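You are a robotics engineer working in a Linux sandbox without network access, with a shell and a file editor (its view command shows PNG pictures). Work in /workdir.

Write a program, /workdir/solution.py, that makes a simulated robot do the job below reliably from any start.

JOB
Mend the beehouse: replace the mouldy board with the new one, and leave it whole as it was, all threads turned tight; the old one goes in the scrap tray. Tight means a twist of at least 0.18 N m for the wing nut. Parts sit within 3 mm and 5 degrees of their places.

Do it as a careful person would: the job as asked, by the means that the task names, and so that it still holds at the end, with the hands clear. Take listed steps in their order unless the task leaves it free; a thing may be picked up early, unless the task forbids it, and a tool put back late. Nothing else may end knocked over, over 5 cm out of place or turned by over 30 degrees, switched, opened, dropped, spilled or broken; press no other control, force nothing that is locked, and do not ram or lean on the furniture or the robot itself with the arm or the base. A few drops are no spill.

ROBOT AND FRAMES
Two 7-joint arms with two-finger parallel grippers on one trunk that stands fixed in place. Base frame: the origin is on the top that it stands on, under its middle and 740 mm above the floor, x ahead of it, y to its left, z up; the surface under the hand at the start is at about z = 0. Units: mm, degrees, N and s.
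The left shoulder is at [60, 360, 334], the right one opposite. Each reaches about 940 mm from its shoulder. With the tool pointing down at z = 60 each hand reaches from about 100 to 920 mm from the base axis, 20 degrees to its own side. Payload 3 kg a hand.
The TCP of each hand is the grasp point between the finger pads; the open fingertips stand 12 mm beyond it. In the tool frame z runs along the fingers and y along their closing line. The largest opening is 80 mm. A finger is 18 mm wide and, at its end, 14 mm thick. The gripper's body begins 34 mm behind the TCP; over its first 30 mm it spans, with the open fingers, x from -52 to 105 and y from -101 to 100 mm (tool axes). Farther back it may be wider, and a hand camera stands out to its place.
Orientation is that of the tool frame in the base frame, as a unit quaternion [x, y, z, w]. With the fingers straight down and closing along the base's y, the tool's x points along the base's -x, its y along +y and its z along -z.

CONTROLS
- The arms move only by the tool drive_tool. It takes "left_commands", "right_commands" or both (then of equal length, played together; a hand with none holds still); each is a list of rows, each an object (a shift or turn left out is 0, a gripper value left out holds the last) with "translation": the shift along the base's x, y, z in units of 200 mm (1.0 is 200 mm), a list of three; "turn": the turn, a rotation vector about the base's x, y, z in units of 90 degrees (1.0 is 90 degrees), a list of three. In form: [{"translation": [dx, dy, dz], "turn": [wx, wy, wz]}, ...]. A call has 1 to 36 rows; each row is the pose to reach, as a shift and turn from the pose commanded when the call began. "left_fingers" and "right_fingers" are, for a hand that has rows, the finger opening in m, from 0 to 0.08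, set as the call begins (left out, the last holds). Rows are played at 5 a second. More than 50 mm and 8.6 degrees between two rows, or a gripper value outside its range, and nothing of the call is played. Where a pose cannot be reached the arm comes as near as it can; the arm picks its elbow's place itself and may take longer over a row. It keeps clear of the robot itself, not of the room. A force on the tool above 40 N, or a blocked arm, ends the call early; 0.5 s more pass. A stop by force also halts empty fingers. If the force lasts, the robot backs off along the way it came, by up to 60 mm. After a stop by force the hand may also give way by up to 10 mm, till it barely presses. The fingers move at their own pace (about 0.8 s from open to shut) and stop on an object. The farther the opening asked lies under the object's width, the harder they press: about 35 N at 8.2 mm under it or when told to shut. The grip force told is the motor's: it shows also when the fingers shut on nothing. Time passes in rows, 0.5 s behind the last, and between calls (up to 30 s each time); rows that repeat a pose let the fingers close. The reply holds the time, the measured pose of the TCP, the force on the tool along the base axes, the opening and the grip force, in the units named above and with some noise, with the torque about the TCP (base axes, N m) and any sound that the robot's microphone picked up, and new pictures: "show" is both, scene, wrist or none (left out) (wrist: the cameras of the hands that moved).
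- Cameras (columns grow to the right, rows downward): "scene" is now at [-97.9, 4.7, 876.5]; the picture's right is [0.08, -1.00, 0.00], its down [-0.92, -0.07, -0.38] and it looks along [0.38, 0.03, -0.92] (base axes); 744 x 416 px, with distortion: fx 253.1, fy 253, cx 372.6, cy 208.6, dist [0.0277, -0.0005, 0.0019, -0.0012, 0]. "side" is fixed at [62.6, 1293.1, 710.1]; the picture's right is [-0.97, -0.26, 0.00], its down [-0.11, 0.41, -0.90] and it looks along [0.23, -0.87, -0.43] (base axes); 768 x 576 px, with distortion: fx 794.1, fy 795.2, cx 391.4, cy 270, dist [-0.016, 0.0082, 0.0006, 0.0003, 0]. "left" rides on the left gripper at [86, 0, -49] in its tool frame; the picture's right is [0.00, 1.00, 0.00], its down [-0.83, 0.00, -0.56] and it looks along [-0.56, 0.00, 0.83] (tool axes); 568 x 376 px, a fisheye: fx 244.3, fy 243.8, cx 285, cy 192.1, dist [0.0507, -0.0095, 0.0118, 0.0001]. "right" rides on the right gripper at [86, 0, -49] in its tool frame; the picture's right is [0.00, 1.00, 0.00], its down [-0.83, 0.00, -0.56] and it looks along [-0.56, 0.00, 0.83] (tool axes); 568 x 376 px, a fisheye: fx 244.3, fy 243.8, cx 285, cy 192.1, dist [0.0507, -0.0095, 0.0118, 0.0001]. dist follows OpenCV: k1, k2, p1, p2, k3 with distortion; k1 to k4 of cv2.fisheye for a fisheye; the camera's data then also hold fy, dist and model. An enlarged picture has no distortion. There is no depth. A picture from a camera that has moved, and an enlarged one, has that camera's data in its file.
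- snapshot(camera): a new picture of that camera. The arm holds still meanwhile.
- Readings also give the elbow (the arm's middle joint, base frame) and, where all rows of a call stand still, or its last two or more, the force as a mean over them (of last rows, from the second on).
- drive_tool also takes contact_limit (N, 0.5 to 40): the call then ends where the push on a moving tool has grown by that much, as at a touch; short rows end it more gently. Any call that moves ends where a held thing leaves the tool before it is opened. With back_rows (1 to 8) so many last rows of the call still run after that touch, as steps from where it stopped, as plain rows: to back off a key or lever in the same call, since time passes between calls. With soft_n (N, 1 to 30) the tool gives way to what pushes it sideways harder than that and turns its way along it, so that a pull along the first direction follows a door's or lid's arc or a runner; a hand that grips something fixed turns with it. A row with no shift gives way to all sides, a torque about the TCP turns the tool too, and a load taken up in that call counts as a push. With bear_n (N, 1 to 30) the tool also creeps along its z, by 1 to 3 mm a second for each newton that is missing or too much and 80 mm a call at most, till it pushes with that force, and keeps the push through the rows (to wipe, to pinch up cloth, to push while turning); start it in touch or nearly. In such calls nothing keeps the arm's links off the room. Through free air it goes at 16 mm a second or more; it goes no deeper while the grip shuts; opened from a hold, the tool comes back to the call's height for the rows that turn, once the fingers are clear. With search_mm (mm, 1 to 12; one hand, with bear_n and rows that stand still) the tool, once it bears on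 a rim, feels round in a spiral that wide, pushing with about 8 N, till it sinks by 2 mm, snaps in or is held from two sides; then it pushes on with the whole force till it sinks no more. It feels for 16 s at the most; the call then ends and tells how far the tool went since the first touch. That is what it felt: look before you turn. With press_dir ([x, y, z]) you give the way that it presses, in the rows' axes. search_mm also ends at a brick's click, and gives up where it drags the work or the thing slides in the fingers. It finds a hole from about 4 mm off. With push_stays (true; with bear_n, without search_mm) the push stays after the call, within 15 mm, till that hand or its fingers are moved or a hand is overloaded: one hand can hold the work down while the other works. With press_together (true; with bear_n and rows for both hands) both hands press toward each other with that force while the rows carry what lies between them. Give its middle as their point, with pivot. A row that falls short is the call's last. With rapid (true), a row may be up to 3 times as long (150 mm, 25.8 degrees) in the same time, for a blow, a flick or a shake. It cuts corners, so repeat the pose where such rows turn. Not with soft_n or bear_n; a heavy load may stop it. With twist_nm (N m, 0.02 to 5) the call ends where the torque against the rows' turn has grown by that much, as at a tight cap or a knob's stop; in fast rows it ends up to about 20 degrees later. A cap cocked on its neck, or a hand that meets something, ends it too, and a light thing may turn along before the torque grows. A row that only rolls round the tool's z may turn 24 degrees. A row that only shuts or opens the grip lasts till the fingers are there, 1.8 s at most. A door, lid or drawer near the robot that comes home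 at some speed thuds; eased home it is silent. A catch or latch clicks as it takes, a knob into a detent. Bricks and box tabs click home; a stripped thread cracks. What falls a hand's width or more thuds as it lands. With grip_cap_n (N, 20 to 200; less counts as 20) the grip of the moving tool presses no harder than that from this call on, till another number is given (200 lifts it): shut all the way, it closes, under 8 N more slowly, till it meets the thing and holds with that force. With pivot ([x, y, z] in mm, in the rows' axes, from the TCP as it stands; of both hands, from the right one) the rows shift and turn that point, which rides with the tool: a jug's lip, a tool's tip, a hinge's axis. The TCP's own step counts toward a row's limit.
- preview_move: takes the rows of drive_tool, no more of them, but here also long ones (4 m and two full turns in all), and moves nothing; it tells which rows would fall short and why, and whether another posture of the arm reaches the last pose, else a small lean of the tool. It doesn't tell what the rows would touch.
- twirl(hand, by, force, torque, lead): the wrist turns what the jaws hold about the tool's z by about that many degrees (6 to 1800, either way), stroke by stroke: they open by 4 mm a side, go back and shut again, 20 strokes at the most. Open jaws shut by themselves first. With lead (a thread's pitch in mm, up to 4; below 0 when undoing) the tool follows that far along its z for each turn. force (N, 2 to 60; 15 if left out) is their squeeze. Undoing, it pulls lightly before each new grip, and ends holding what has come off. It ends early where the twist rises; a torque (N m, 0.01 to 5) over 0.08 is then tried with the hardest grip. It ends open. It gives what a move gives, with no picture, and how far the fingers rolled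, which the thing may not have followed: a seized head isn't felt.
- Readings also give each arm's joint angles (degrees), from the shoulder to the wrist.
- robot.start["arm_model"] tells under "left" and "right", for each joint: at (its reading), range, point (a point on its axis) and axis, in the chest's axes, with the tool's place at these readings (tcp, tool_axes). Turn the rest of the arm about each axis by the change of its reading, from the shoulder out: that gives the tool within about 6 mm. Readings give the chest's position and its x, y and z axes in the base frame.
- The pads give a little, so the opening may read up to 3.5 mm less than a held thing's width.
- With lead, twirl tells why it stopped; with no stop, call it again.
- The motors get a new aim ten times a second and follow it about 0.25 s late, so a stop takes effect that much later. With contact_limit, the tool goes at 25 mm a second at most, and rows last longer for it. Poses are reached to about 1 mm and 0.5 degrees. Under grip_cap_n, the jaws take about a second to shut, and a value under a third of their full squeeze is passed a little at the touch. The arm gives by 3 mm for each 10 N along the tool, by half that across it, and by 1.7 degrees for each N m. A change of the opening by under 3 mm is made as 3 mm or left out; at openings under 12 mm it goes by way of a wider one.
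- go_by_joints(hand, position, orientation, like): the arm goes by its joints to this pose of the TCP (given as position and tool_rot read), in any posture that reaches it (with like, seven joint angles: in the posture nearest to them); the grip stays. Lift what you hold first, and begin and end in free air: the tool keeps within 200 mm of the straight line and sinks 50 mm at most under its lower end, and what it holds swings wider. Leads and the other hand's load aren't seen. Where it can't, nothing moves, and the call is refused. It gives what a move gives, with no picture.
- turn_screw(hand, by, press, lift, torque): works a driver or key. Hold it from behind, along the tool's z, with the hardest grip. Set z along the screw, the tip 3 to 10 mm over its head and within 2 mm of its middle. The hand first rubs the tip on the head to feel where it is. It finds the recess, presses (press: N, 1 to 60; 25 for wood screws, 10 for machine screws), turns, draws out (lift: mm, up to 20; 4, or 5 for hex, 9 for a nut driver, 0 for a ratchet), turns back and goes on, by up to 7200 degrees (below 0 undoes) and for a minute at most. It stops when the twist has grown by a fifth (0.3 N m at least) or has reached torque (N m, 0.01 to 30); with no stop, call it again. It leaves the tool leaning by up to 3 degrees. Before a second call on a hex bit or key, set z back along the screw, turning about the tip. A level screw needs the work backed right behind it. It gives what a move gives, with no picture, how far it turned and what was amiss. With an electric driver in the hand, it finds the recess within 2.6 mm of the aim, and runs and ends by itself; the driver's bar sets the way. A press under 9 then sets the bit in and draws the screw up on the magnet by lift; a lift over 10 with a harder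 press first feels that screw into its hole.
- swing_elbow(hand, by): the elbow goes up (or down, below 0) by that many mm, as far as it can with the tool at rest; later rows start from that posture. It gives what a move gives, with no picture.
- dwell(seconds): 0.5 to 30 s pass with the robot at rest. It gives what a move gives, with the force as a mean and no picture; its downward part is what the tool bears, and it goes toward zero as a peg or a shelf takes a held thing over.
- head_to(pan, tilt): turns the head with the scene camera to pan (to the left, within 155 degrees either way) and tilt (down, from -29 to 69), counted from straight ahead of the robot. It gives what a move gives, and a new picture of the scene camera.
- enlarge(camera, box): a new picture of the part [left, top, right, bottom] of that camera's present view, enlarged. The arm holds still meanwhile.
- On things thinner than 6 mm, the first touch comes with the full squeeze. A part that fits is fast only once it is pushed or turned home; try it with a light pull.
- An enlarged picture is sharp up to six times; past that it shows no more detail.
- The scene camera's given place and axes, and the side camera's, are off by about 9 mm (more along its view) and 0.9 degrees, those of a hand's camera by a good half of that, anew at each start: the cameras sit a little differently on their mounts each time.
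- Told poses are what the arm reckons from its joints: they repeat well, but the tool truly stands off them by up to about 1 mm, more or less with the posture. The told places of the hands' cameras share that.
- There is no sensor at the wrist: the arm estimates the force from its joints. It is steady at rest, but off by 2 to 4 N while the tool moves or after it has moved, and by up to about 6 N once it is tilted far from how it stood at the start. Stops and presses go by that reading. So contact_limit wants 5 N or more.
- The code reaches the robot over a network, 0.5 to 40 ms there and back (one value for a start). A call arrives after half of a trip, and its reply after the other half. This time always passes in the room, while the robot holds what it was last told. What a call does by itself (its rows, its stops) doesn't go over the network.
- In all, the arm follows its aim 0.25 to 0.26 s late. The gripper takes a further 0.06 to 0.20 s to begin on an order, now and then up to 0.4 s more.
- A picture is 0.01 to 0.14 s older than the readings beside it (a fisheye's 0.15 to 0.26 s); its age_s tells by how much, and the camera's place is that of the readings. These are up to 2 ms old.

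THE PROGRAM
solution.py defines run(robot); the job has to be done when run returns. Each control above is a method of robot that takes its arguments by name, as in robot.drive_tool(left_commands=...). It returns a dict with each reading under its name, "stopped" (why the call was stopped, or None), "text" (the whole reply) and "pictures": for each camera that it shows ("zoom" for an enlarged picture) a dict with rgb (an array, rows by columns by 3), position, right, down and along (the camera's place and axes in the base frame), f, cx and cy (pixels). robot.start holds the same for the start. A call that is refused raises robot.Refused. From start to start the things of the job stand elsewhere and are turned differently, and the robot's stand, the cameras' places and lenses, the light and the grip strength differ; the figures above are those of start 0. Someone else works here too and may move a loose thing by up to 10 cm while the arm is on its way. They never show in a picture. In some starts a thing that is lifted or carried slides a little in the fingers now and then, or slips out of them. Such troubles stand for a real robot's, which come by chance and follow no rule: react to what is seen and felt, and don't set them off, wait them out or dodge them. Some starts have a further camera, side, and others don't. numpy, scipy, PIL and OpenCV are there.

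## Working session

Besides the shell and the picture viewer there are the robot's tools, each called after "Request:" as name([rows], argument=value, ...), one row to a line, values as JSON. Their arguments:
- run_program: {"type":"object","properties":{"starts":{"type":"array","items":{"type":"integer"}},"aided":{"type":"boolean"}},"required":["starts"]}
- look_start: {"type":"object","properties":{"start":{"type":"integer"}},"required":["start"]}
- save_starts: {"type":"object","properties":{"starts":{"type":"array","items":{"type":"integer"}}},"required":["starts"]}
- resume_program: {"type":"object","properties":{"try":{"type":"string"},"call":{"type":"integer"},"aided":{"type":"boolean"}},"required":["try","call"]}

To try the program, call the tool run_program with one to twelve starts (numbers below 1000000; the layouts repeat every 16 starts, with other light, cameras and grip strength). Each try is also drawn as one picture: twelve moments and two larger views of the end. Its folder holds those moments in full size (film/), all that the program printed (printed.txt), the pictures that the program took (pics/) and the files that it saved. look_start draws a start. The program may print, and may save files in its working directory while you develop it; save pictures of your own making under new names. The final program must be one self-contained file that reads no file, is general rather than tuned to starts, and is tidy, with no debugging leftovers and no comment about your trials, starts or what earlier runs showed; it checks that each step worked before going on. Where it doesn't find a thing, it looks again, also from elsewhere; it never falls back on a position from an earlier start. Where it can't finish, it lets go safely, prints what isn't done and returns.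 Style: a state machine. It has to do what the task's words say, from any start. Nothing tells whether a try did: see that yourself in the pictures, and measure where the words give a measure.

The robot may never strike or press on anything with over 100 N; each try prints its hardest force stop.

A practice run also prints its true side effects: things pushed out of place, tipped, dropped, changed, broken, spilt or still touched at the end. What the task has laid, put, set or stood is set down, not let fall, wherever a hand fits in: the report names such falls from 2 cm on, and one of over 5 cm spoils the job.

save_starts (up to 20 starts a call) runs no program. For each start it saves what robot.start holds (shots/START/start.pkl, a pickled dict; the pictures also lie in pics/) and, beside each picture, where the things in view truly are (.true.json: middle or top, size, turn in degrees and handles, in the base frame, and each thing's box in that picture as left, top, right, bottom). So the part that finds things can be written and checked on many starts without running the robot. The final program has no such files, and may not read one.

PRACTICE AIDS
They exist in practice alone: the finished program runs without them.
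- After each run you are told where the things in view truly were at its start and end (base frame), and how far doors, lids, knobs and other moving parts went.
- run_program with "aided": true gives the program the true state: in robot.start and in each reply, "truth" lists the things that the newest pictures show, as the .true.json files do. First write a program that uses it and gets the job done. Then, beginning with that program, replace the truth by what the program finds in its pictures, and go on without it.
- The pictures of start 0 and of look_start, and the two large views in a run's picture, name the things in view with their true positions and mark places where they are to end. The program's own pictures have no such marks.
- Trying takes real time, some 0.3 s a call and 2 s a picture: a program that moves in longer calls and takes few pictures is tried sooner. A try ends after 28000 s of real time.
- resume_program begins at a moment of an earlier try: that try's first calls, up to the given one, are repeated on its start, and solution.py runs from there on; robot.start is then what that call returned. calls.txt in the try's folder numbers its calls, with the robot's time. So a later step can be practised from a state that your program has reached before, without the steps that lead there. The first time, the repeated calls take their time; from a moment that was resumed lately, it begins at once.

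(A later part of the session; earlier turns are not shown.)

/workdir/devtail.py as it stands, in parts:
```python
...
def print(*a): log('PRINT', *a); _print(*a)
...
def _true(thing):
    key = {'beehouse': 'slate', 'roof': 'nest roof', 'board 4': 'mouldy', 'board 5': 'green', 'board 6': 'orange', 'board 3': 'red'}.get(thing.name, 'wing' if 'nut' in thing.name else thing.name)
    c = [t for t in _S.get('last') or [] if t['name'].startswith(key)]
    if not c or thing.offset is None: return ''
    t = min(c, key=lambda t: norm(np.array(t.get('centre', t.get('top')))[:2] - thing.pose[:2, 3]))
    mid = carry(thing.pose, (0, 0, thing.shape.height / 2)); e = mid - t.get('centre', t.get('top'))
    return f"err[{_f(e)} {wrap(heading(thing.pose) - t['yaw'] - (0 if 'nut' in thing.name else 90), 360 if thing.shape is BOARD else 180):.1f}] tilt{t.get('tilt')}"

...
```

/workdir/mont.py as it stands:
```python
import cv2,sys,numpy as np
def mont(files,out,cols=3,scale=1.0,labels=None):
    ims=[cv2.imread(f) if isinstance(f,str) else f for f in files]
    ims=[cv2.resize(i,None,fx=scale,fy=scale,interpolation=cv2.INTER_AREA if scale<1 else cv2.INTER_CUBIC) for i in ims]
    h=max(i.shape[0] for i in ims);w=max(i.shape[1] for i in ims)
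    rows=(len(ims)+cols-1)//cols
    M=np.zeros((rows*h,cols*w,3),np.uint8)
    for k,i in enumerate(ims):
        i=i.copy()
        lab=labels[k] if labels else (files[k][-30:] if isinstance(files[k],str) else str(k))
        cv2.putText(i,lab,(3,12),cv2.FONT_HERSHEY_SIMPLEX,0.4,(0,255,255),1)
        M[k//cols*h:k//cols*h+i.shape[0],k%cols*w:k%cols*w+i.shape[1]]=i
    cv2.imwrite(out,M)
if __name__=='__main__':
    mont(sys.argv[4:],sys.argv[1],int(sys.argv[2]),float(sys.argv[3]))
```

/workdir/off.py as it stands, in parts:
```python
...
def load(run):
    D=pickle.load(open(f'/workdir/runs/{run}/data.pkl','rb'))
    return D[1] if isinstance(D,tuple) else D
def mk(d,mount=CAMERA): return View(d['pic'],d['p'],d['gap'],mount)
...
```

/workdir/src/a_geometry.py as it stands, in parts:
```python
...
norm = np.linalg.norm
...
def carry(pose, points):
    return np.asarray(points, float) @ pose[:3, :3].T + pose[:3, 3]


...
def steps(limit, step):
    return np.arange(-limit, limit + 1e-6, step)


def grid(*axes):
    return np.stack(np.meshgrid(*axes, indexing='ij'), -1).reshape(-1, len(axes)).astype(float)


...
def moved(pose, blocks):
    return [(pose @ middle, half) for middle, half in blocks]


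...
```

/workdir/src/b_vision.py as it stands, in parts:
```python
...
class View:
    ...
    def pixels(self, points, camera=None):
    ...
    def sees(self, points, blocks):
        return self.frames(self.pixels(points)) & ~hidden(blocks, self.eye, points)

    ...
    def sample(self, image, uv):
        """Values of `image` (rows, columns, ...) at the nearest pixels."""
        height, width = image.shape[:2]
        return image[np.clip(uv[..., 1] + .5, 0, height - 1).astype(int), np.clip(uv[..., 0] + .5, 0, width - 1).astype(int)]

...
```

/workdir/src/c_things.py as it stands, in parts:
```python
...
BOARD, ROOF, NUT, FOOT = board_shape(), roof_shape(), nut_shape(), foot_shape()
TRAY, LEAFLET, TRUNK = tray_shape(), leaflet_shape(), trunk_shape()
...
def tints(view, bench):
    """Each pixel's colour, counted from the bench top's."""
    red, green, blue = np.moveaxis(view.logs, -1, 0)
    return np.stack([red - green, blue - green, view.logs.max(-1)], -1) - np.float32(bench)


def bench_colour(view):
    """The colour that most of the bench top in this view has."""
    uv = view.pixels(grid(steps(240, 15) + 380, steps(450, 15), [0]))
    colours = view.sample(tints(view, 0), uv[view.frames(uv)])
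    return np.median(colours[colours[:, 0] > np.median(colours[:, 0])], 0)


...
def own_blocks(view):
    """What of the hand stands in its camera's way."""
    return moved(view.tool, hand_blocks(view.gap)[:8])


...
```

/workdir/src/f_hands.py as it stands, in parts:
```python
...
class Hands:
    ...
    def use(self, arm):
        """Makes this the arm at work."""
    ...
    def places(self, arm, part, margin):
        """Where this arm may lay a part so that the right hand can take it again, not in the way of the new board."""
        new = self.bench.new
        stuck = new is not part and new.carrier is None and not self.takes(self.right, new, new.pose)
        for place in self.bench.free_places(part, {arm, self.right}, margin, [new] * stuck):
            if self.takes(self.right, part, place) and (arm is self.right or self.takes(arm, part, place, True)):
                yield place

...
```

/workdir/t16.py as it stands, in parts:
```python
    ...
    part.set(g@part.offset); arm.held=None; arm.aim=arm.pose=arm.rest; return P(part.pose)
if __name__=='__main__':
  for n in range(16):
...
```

```bash
cd /workdir && cat > t26.py <<'E'
from off import *
def pics(items,cols=3,scale=1):
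    ims=[]
    for r,k in items:
        im=cv2.resize(load(r)[k]['pic']['rgb'][...,::-1].copy(),None,fx=scale,fy=scale); cv2.putText(im,f'{r[9:]}:{k}',(5,20),0,.6,(255,255,255),2); ims.append(im)
    while len(ims)%cols: ims.append(ims[0]*0)
    cv2.imwrite('v/a.png',np.vstack([np.hstack(ims[i:i+cols]) for i in range(0,len(ims),cols)]))
if __name__=='__main__': pics([(a.split(':')[0] if '_' in a else sys.argv[1]+'_start'+a.split(':')[0],int(a.split(':')[1])) for a in sys.argv[2:]])
E
python t26.py 021 16:24 16:28 16:29 20:23 20:24 20:25
```

```text
(no output)
```

View /workdir/v/a.png

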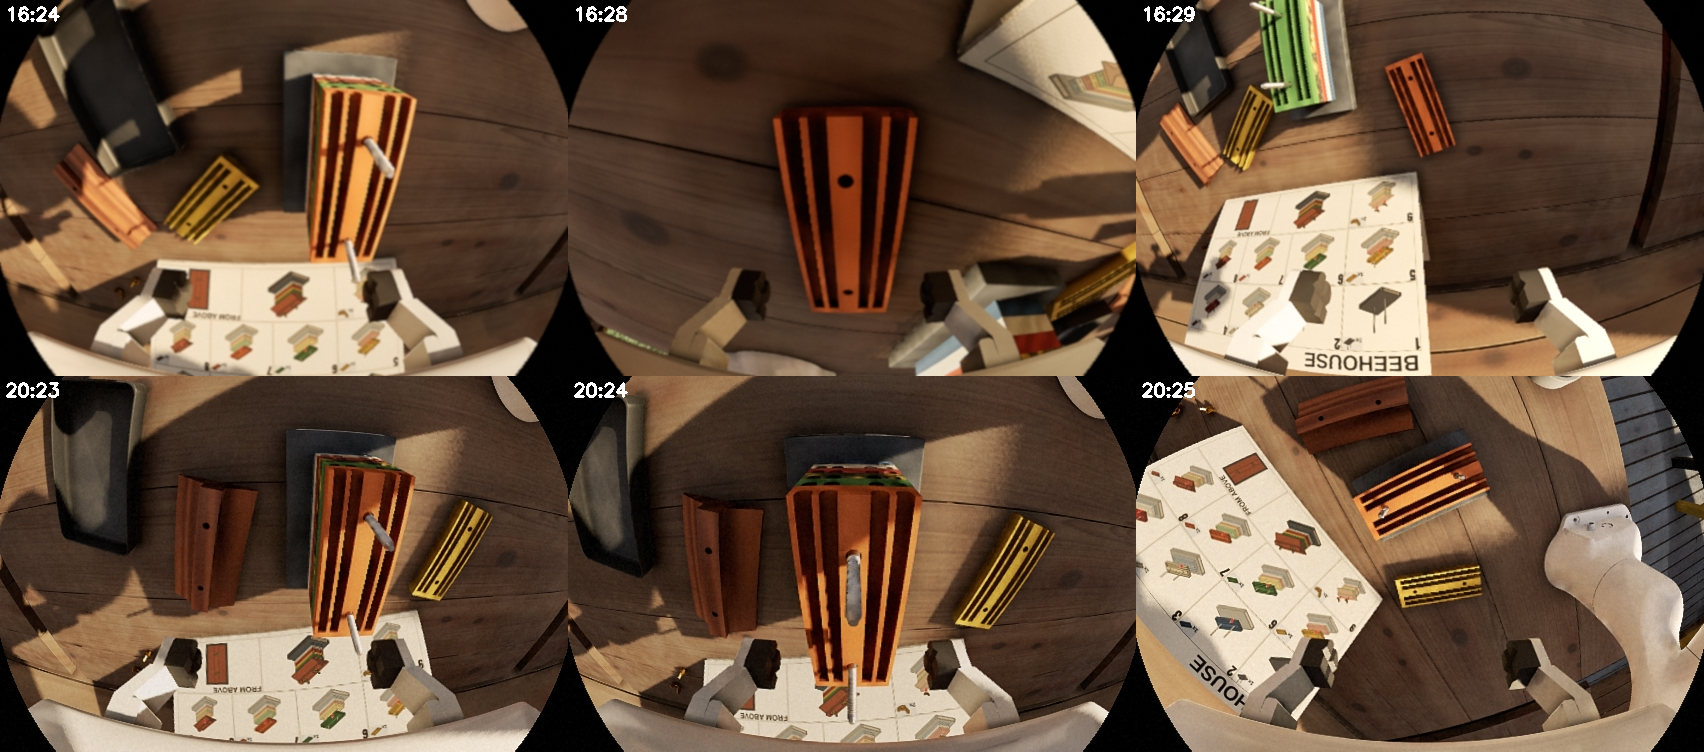

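```bash
cd /workdir && sed -n 326,350p runs/021_start24/log.txt | cut -c1-200; sed -n 678,712p runs/021_start24/log.txt | cut -c1-200; python - <<'E'
from off import *
D=load('021_start24'); n=len(D); print(n)
print([t for t in D[-1]['truth'] if 'nut' in t['name']])
ims=[]
for k in (16,17,n-4,n-3,n-2,n-1):
    d=D[k]; v=mk(d,d['mount']); u=v.pixels(np.array([215,40,7.])); r=int(30*244/norm(v.eye-(215,40,7)))+4
    im=cv2.getRectSubPix(d['pic']['rgb'][...,::-1].copy(),(2*r,2*r),tuple(u)); ims.append(cv2.resize(im,(450,450),interpolation=cv2.INTER_CUBIC))
cv2.imwrite('v/a.png',np.vstack([np.hstack(ims[:3]),np.hstack(ims[3:])]))
E
```

```text
== restack at call 221
> seize right board 5 
#224 426.7 r n24 [528.8 -272.3 59.0] 105 F[-1 0 2] T0.16 g69.5 j[29 21 -15 140 17 20 -107]  
   look 44 #225
   end 1.21
   track board 5 True 0.98 [525.7 -259.3 0.0 105.3] err[0.7 -0.3 -0.0 0.3] tilt0
#226 428.1 r n2 [529.8 -271.4 35.8] 105 F[1 1 1] T-0.01 g69.5 j[27 25 -13 139 18 17 -108]  
#227 429.6 r n5 [529.4 -271.1 13.5] 105 F[1 0 0] T0.04 g69.5 j[25 29 -11 138 20 15 -109]  
#228 430.9 r n2 [529.4 -271.0 13.7] 105 F[2 0 0] T0.02 g57.4 j[25 29 -11 138 20 15 -109]  
#229 433.1 r n8 [529.3 -271.1 58.8] 105 F[1 -1 0] T-0.12 g57.4 j[30 21 -17 140 17 20 -107]  
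   look 45 #230
   fit [-0.4 -0.1  1. ] [-0.1 -0.4 -0. ] 0.9
   hold board 5 [-12.3  -0.1  13. ] err[0.2 -0.3 0.8 0.4] tilt0
> thread
#232 438.4 r n21 [223.2 88.5 194.7] 1 F[0 1 0] T0.06 g57.4 j[55 0 15 141 1 39 69]  
   look 46 #233
   fit [ 0. -0. -0.] [-0.   0.1 -0. ] 0.94
   hold board 5 [-12.3  -0.1  13. ] err[0.4 -0.4 0.6 -0.2] tilt0
   track beehouse True 0.86 [235.7 168.8 0.0 1.0] err[-0.3 -0.2 -70.0 1.0] tilt0
#235 441.0 r n6 [223.7 169.1 197.4] 1 F[0 -1 -0] T0.01 g57.2 j[62 12 11 125 -2 43 74]  
   look 47 #236
   fit [-0.7  0.  -4.3] [0.1 4.2 0. ] 0.92
   hold board 5 [-11.6  -0.1  17.3] err[-0.3 0.2 -0.1 -0.2] tilt5
PRINT Mishap: the board 5 does not go on the rods as it is held
== recover at call 236
== fasten at call 459
> drag far wing nut
#462 722.0 r n14 [215.1 28.0 77.1] 112 F[-2 1 1] T0.18 g0.0 j[35 13 29 152 -21 18 -28]  
   look 123 #463
   track far wing nut False 0.36 [219.5 40.2 0.0 51.4] err[4.5 0.2 3.0 -56.6] tilt90
   seek [219.0 36.0 0.0 80.0] 0.99
   track far wing nut False 0.44 [219.0 36.0 0.0 80.0] err[4.0 -4.0 3.0 -28.0] tilt90
PRINT Mishap: the far wing nut is not where it was
== recover at call 463
> clear right
#464 727.1 r n19 [214.8 28.9 229.9] 112 F[-0 1 1] T0.06 g0.0 j[34 -16 35 150 13 44 -53]  
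> trace far wing nut
> find far wing nut
#466 729.3 r n8 [238.4 87.6 329.9] 68 F[0 -0 -1] T0.05 g80.1 j[25 -7 42 123 5 72 -4]  
   look 124 #467
   track far wing nut False 0.51 [219.5 40.2 0.0 51.4] err[4.5 0.2 3.0 -56.6] tilt90
   seek [219.0 39.0 0.0 -85.0] 0.95
   track far wing nut False 0.49 [219.0 39.0 0.0 95.0] err[4.0 -1.0 3.0 -13.0] tilt90
#469 732.6 r n11 [259.3 -0.3 400.1] 0 F[-0 1 1] T-0.04 g80.1 j[16 -34 37 134 21 75 42]  
   look 125 #470
   track far wing nut True 0.61 [218.1 39.5 0.0 -20.2] err[3.1 -0.5 3.0 51.8] tilt90
== fasten at call 470
> drag far wing nut
#473 738.9 r n17 [229.7 35.1 77.0] 119 F[0 0 0] T-0.12 g0.0 j[30 15 32 149 -26 19 -34]  
   look 126 #474
   track far wing nut False 0.44 [218.1 39.5 0.0 -20.2] err[3.1 -0.5 3.0 51.8] tilt90
   seek [219.0 36.0 0.0 -90.0] 0.99
   track far wing nut False 0.38 [219.0 36.0 0.0 -90.0] err[4.0 -4.0 3.0 -18.0] tilt90
PRINT Mishap: the far wing nut is not where it was
> clear right
#475 744.0 r n19 [229.9 34.7 230.5] 119 F[-1 1 -0] T-0.05 g0.0 j[25 -15 42 148 14 44 -63]  
#477 749.1 r n22 [299.9 -599.6 519.9] 0 F[1 2 0] T-0.05 g0.0 j[-33 -39 -8 126 -5 92 -39]  
> clear left
PRINT Not done: the far wing nut is not known to be tight
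127
[{'name': 'wing nut', 'centre': [191.0, 169.0, 157.0], 'size': [36.0, 15.0, 20.0], 'yaw': 16.0, 'tilt': 0, 'foot_top_z': [147.0, 167.0]}, {'name': 'wing nut', 'centre': [215.0, 40.0, 7.0], 'size': [36.0, 15.0, 20.0], 'yaw': 108.0, 'tilt': 90, 'foot_top_z': [-5.0, 20.0]}]
```

View /workdir/v/a.png

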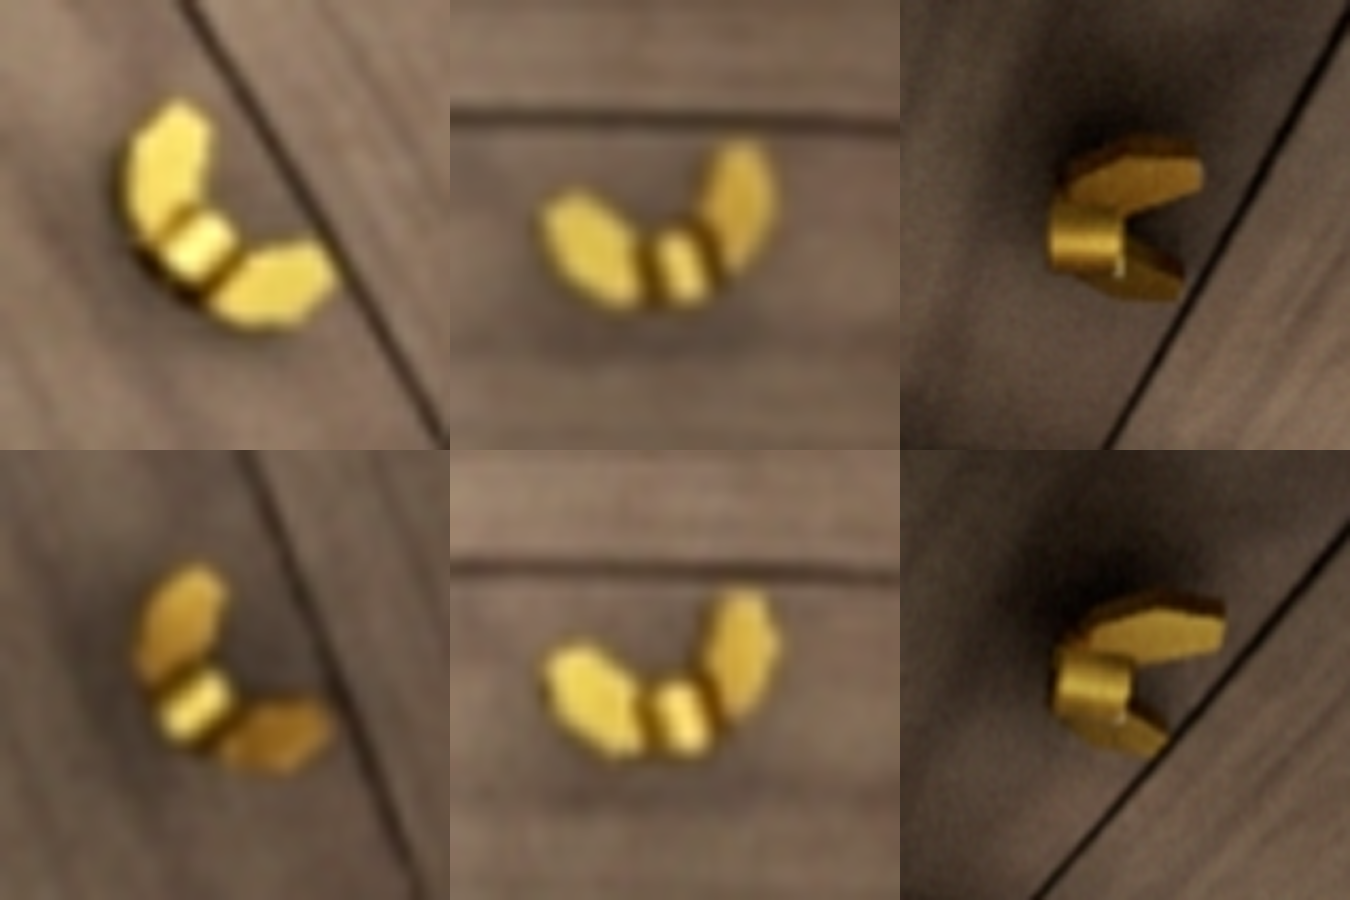

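```bash
cd /workdir
cat > t27.py <<'E'
from off import *
import matplotlib; matplotlib.use('Agg'); import matplotlib.pyplot as plt
sh=lambda n:NUT if 'nut' in n else ROOF if n=='roof' else FOOT if n=='beehouse' else TRAY if 'tray' in n else BOARD if 'board' in n else LEAFLET if 'leaf' in n else TRUNK
out=[]
for run in sorted(glob.glob('runs/021*')+glob.glob('runs/019*')):
    D=load(run[5:]); col=None
    for k,d in enumerate(D[:62]):
        if d['mount'] is None: continue
        v=mk(d,d['mount'])
        if col is None: col=bench_colour(v)
        W=dict(d['world']); bl=own_blocks(v)+[b for n in W for b in moved(W[n],sh(n).blocks)]
        for n in('board 6','board 5','new board','roof','board 4'):
            t=[t for t in d['truth'] or [] if t['name'].startswith({'board 6':'orange','board 5':'green','roof':'nest roof','board 4':'mouldy'}.get(n,n))]
            if n not in W or not t or norm(np.array(t[0]['centre'][:2])-W[n][:2,3])>3: continue
            if n=='roof': pts=carry(W[n],grid(steps(80,8),steps(8,4),[30]))
            else: pts=carry(W[n],grid(steps(35,3),steps(4,2),[16]))
            pts=pts[v.sees(pts,bl)]
            if len(pts)<30 or norm(v.eye-W[n][:3,3])>420: continue
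            c=v.sample(tints(v,0),v.pixels(pts)); 
            for q in c[::12]: out.append((n,run,d['side'],q,col))
pickle.dump(out,open('cols.pkl','wb'))
f,a=plt.subplots(2,3,figsize=(18,11))
for n,c in(('board 6','orange'),('board 5','g'),('new board','y'),('roof','brown'),('board 4','k')):
    q=np.array([o[3] for o in out if o[0]==n]); b=np.array([o[4] for o in out if o[0]==n])
    a[0,0].scatter(np.exp(q[:,2]),q[:,0],c=c,s=3); a[0,1].scatter(np.exp(q[:,2]),q[:,1],c=c,s=3); a[0,2].scatter(q[:,0],q[:,1],c=c,s=3)
    a[1,0].scatter(np.exp(q[:,2]),(q-b)[:,0],c=c,s=3); a[1,1].scatter(np.exp(q[:,2]),(q-b)[:,1],c=c,s=3); a[1,2].scatter((q-b)[:,0],(q-b)[:,1],c=c,s=3)
a[0,2].scatter(b[:,0],b[:,1],c='b',s=20)
for x in a.flat: x.grid()
plt.tight_layout(); plt.savefig('v/a.png',dpi=90)
E
time python t27.py
```

```text
Traceback (most recent call last):
  File "/workdir/t27.py", line 2, in <module>
    import matplotlib; matplotlib.use('Agg'); import matplotlib.pyplot as plt
    ^^^^^^^^^^^^^^^^^
ModuleNotFoundError: No module named 'matplotlib'

real	0m0.668s
user	0m0.802s
sys	0m0.068s
```

View /workdir/v/a.png

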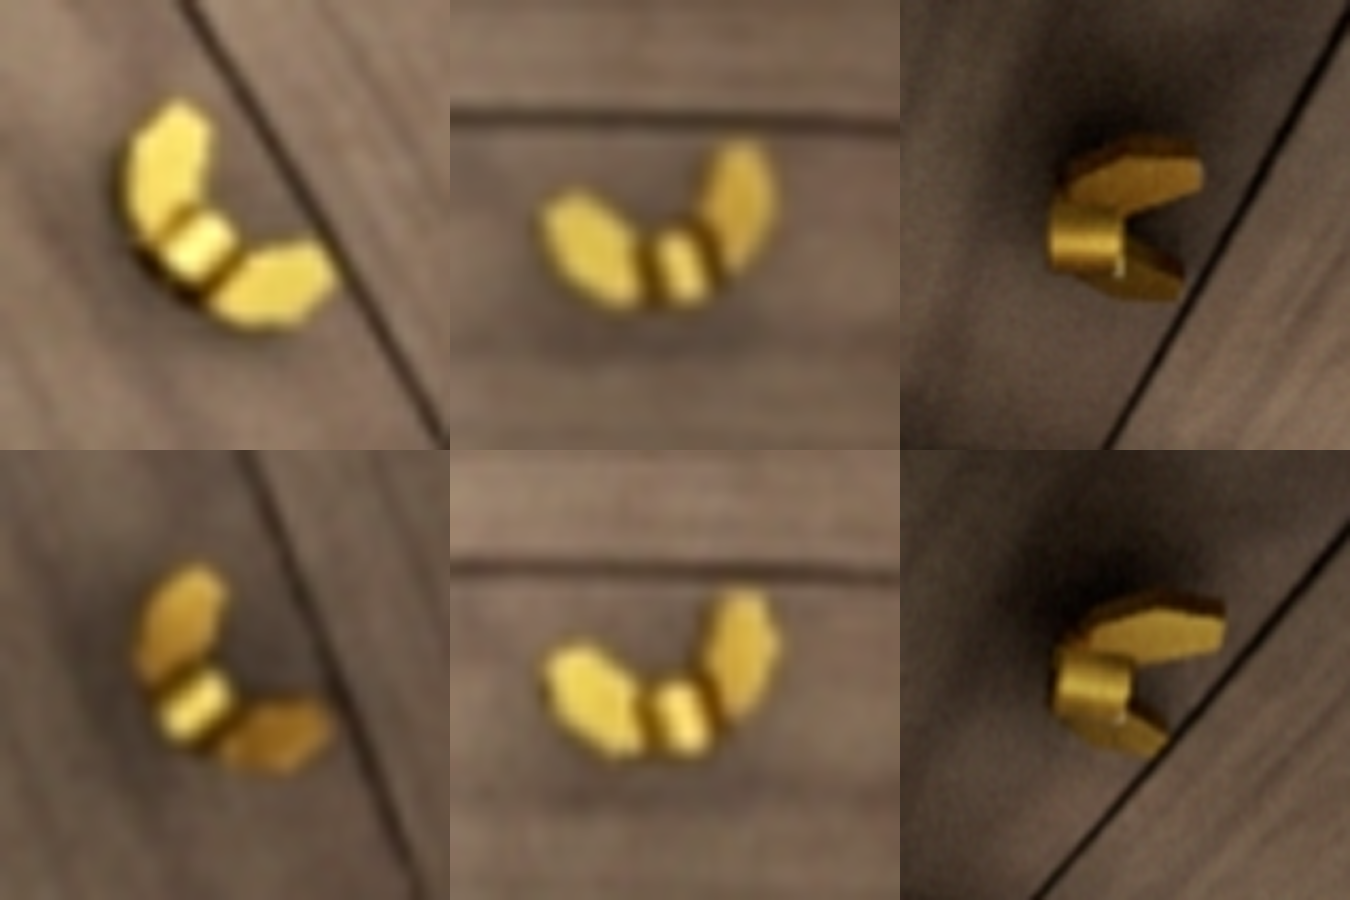

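```bash
cd /workdir && wc -l src/*.py && cat src/a_geometry.py src/b_vision.py
```

```text
  146 src/a_geometry.py
  151 src/b_vision.py
  236 src/c_things.py
  137 src/d_arms.py
  179 src/e_bench.py
  383 src/f_hands.py
   96 src/g_nuts.py
  179 src/h_job.py
 1507 total
from contextlib import suppress
from functools import cache, partial
from itertools import islice

import cv2
import numpy as np
from scipy.spatial import cKDTree
from scipy.spatial.transform import Rotation

# ---------------------------------------------------------------- geometry
# Poses are 4 x 4 matrices; lengths are in mm and angles in degrees.

inv = np.linalg.inv
norm = np.linalg.norm


def frame(place=(0, 0, 0), turn=(0, 0, 0)):
    pose = np.eye(4)
    pose[:3, :3] = cv2.Rodrigues(np.radians(np.array(turn, float)))[0]
    pose[:3, 3] = place
    return pose


def flat(x=0, y=0, z=0, yaw=0):
    return frame((x, y, z), (0, 0, yaw))


def nudge(v):
    return frame(v[:3], v[3:6])


def raised(pose, by):
    return flat(z=by) @ pose


def at_height(pose, z):
    return raised(pose, z - pose[2, 3])


def carry(pose, points):
    return np.asarray(points, float) @ pose[:3, :3].T + pose[:3, 3]


def turn_of(pose):
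    return Rotation.from_matrix(pose[:3, :3]).as_rotvec(degrees=True)


def heading(pose):
    return np.degrees(np.arctan2(-pose[0, 1], pose[1, 1]))


def wrap(angle, period=360):
    return (angle + period / 2) % period - period / 2


def apart(a, b):
    return norm(a[:2, 3] - b[:2, 3])


def differ(a, b):
    """How far two poses differ, in mm and in degrees."""
    return norm(a[:3, 3] - b[:3, 3]), norm(turn_of(inv(a) @ b))


def close(a, b, mm, degrees):
    shift, turn = differ(a, b)
    return shift <= mm and turn <= degrees


def grip(x=0, y=0, z=0, yaw=0, lean=0):
    """Tool pointing down. At yaw 0 its camera is on the -x side; a positive lean lifts the camera's side."""
    return flat(x, y, z, yaw) @ frame(turn=(0, 180 + lean, 0))


def steps(limit, step):
    return np.arange(-limit, limit + 1e-6, step)


def grid(*axes):
    return np.stack(np.meshgrid(*axes, indexing='ij'), -1).reshape(-1, len(axes)).astype(float)


def block(x, y, z, pose=np.eye(4)):
    """A box as (pose of its middle, half sizes), from its ranges along the axes of `pose`."""
    ranges = np.array([r if np.ndim(r) else (-r, r) for r in (x, y, z)], float)
    return pose @ frame(ranges.mean(1)), np.ptp(ranges, axis=1) / 2


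def moved(pose, blocks):
    return [(pose @ middle, half) for middle, half in blocks]


def distance(blocks, points):
    """Distance of each point from the nearest of the boxes."""
    gaps = [norm(np.maximum(np.abs((points - m[:3, 3]) @ m[:3, :3]) - half, 0), axis=1) for m, half in blocks]
    return np.min(gaps, axis=0)


def hidden(blocks, eye, points):
    """Which points lie behind one of the boxes, seen from `eye`."""
    behind = np.zeros(len(points), bool)
    for middle, half in blocks:
        start = (eye - middle[:3, 3]) @ middle[:3, :3]
        ray = (points - eye) @ middle[:3, :3] + 1e-9
        near, far = (-(half - .3) - start) / ray, (half - .3 - start) / ray
        enter, leave = np.minimum(near, far).max(1), np.maximum(near, far).min(1)
        behind |= (enter < leave) & (enter < 1) & (enter > 0)
    return behind


def lines(ends, step=4.0):
    """Points along straight edges, as rows of place and direction."""
    rows = []
    for a, b in np.array(ends, float):
        count = max(2, round(norm(b - a) / step))
        share = (np.arange(count)[:, None] + .5) / count
        rows.append(np.hstack([a + share * (b - a), np.tile((b - a) / norm(b - a), (count, 1))]))
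    return np.vstack(rows)


def circle(x, y, z, radius, count=12):
    angle = np.arange(count) * 2 * np.pi / count
    c, s, zero = np.cos(angle), np.sin(angle), np.zeros(count)
    return np.stack([x + radius * c, y + radius * s, z + zero, -s, c, zero], 1)


def outline(x, y, z, step=4.0, corner=0):
    ends = [((s * x, corner - y, z), (s * x, y - corner, z)) for s in (1, -1)]
    return lines(ends + [((corner - x, s * y, z), (x - corner, s * y, z)) for s in (1, -1)], step)


def mirrored(edges, axis):
    flip = np.ones(6)
    flip[[axis, axis + 3]] = -1
    return np.vstack([edges, edges * flip])


def carried(pose, edges):
    return np.hstack([carry(pose, edges[:, :3]), edges[:, 3:] @ pose[:3, :3].T])


def flanks(x, radius, low, high, eye, step=2.0):
    """The two contour lines of an upright cylinder, seen from `eye`."""
    towards = np.array([eye[0] - x, eye[1]])
    side = radius * np.array([-towards[1], towards[0]]) / (norm(towards) + 1e-9)
    return lines([((x + u, v, low), (x + u, v, high)) for u, v in (side, -side)], step)
# ---------------------------------------------------------------- pictures

CAMERA = frame((86, 0, -49), (0, -34.2, 0)) @ flat(yaw=90)
DIRECTIONS = 12


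class View:
    """One picture of a hand camera, with the pose of the tool and of the camera."""

    def __init__(self, picture, place, gap, mount):
        self.picture, self.gap = picture, gap
        axes = np.stack([picture['right'], picture['down'], picture['along']], 1)
        self.tool = frame(place)
        self.tool[:3, :3] = Rotation.from_matrix(axes @ CAMERA[:3, :3].T).as_matrix()
        self.set_mount(mount)
        rgb = picture['rgb'].astype(np.float32) / 255
        self.image = cv2.GaussianBlur(np.sqrt(rgb + .02), (0, 0), .7)
        self.logs = np.log(cv2.GaussianBlur(rgb, (0, 0), 1.0) + .012)
        self.ridges = {}

    def set_mount(self, mount):
        self.camera = self.tool @ mount
        self.eye = self.camera[:3, 3]

    def pixels(self, points, camera=None):
        camera = self.camera if camera is None else camera
        p = self.picture
        x, y, z = np.moveaxis((points - camera[:3, 3]) @ camera[:3, :3], -1, 0)
        if p.get('model') == 'fisheye':
            radius = np.hypot(x, y) + 1e-9
            angle = np.minimum(np.arctan2(radius, z), 1.6)
            scale = angle * np.polyval([*p['dist'][3::-1], 1], angle * angle) / radius
        else:
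            scale = 1 / np.maximum(z, 1e-3)
        return np.stack([p['cx'] + p['f'] * scale * x, p['cy'] + p.get('fy', p['f']) * scale * y], -1)

    def frames(self, uv):
        """Which pixels lie inside the picture and its lens circle."""
        height, width = self.image.shape[:2]
        inside = (uv > 3).all(-1) & (uv < (width - 4, height - 4)).all(-1)
        if self.picture.get('model') == 'fisheye':
            inside &= norm(uv - (self.picture['cx'], self.picture['cy']), axis=-1) < 272
        return inside

    def sees(self, points, blocks):
        return self.frames(self.pixels(points)) & ~hidden(blocks, self.eye, points)

    def covered(self, blocks):
        """Which pixels the boxes take up."""
        mask = np.zeros(self.image.shape[:2], np.uint8)
        for middle, half in blocks:
            uv = self.pixels(carry(middle, grid(*[steps(1, .5)] * 3) * (half + 3)))
            if self.frames(uv).any():
                cv2.fillConvexPoly(mask, cv2.convexHull(uv.round().astype(np.int32)), 1)
        return mask > 0

    def sample(self, image, uv):
        """Values of `image` (rows, columns, ...) at the nearest pixels."""
        height, width = image.shape[:2]
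        return image[np.clip(uv[..., 1] + .5, 0, height - 1).astype(int), np.clip(uv[..., 0] + .5, 0, width - 1).astype(int)]

    def normals(self, edges, camera=None):
        uv = self.pixels(edges[:, :3], camera)
        along = self.pixels(edges[:, :3] + .1 * edges[:, 3:], camera) - uv
        return uv, along[:, ::-1] * (1, -1) / (norm(along, axis=1)[:, None] + 1e-9)

    def edge_map(self, blur):
        """How clearly there is an edge across each of a few directions, 0 to 1, per pixel."""
        if blur not in self.ridges:
            dx, dy = (cv2.Scharr(self.image, -1, *order, scale=1 / 16) for order in ((1, 0), (0, 1)))
            angles = np.arange(DIRECTIONS) * np.pi / DIRECTIONS
            slope = np.stack([norm(dx * np.float32(np.cos(a)) + dy * np.float32(np.sin(a)), axis=2) for a in angles], -1)
            slope = np.maximum(slope - np.roll(slope, DIRECTIONS // 2, -1) - .006, 0)
            self.ridges[blur] = cv2.GaussianBlur(slope / (slope + .05), (0, 0), blur)
        return self.ridges[blur]

    def support(self, edges, shifts, blur, camera=None):
        """Mean edge strength under the model, for each shift of it."""
        normal = self.normals(edges, camera)[1]
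        way = np.round(np.arctan2(normal[:, 1], normal[:, 0]) * DIRECTIONS / np.pi).astype(int) % DIRECTIONS
        strength = self.edge_map(blur)
        uv = self.pixels(edges[:, :3] + shifts[:, None], camera)
        uv = np.clip(uv + .5, 0, (strength.shape[1] - 1, strength.shape[0] - 1)).astype(int)
        return strength[uv[..., 1], uv[..., 0], way].mean(1)

    def nearest_edges(self, edges, reach, camera=None):
        """For each model point the best picture edge within `reach` pixels: place, normal and weight."""
        uv, normal = self.normals(edges, camera)
        offsets = steps(reach + 1, .5)
        spots = (uv[:, None, None] + offsets[:, None, None] * normal[:, None, None]
                 + steps(1.5, 1.5)[:, None] * (normal[:, ::-1] * (-1, 1))[:, None, None])
        spots = spots.astype(np.float32).reshape(len(uv), -1, 2)
        profile = cv2.remap(self.image, spots, None, cv2.INTER_CUBIC, borderMode=cv2.BORDER_REPLICATE)
        profile = profile.reshape(len(uv), -1, 3, 3).mean(2)
        slope = norm(profile[:, 2:] - profile[:, :-2], axis=2)
        before, here, after, offsets = slope[:, :-2], slope[:, 1:-1], slope[:, 2:], offsets[2:-2]
        merit = np.sqrt(here) * ((here >= before) & (here > after)) * np.exp(-.7 * (offsets / reach) ** 2)
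        best = np.arange(len(uv)), merit.argmax(1)
        bend = np.minimum(before[best] - 2 * here[best] + after[best], -1e-9)
        offset = offsets[best[1]] + np.clip(.25 * (before[best] - after[best]) / bend, -.5, .5)
        weight = (merit[best] > 0) * self.frames(uv) * np.clip((here[best] - .008) / .03, 0, 1)
        return uv + offset[:, None] * normal, normal, weight


def fit_edges(model, spread, reaches):
    """Fits parameters, each with a prior `spread` about zero, to the picture edges.

    model(x) lists (view, camera pose, edges). Returns x and the share of edge points that were met.
    """
    x = np.zeros(len(spread))
    prior = np.diag(1 / np.square(spread, dtype=float))
    for reach in reaches:
        found = [view.nearest_edges(edges, reach, camera) for view, camera, edges in model(x)]
        weight = np.concatenate([f[2] for f in found])

        def misses(y):
            return np.concatenate([((view.pixels(edges[:, :3], camera) - uv) * normal).sum(1)
                                   for (view, camera, edges), (uv, normal, _) in zip(model(y), found)])

        miss = misses(x)
        slopes = np.stack([(misses(x + .01 * e) - miss) / .01 for e in np.eye(len(x))], 1)
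        for tolerance in (reach / 2, reach / 3, reach / 4):
            trust = weight / (1 + (miss / tolerance) ** 2)
            step = -np.linalg.solve(slopes.T * trust @ slopes + prior, slopes.T @ (trust * miss) + prior @ x)
            x, miss = x + step, miss + slopes @ step
    return x, np.mean((np.abs(miss) < .8) & (weight > .25))


# Edges of one finger (tool axes, y from the pad's face) and of the hand's body, as the hand camera sees them.
FINGER_EDGES = lines([((10.8, 8.1, 6.1), (10.8, 8.1, -6.2)), ((10.6, 13, 6), (10.6, 13.1, -6.3)),
                      ((10.7, 14.5, -7.4), (12.1, 23.1, -22.3)), ((10.9, 24.9, -24.4), (10.8, 24.9, -31)),
                      ((10, 6.8, -7.3), (-4.5, 6.8, -7.4)), ((-7.3, 7.7, -8.2), (-8.2, 13.1, -17.3)),
                      ((-7.3, 1.4, -6.5), (-7.4, 5.9, -6.5)), ((8, 2.1, 9.8), (8.9, 11, 9.4))], 1.2)
BODY_EDGE = lines([((15.1, -60, -34.9), (15.1, 60, -34.9))], 8)
MOUNT_SPREAD = [6, 6, 6, .4, .4, .4]


def finger_edges(view):
    fingers = mirrored(carried(flat(y=view.gap / 2), FINGER_EDGES), 1)
    return carried(view.tool, np.vstack([fingers, BODY_EDGE]))


def mount_from_fingers(view):
    """Where the camera truly sits on the hand, and the share of finger edges that agree with it."""
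    edges, shift = finger_edges(view), np.zeros(3)
    for limit, step, blur in ((15, 1.5, 4), (2, .5, 1.5)):
        shifts = shift + grid(*[steps(limit, step)] * 3)
        shift = shifts[view.support(edges, -shifts @ view.tool[:3, :3].T, blur, view.tool @ CAMERA).argmax()]
    rough = frame(shift) @ CAMERA
    x, share = fit_edges(lambda x: [(view, view.tool @ rough @ nudge(x), edges)], MOUNT_SPREAD, (5, 3, 2, 2))
    return rough @ nudge(x), share
```

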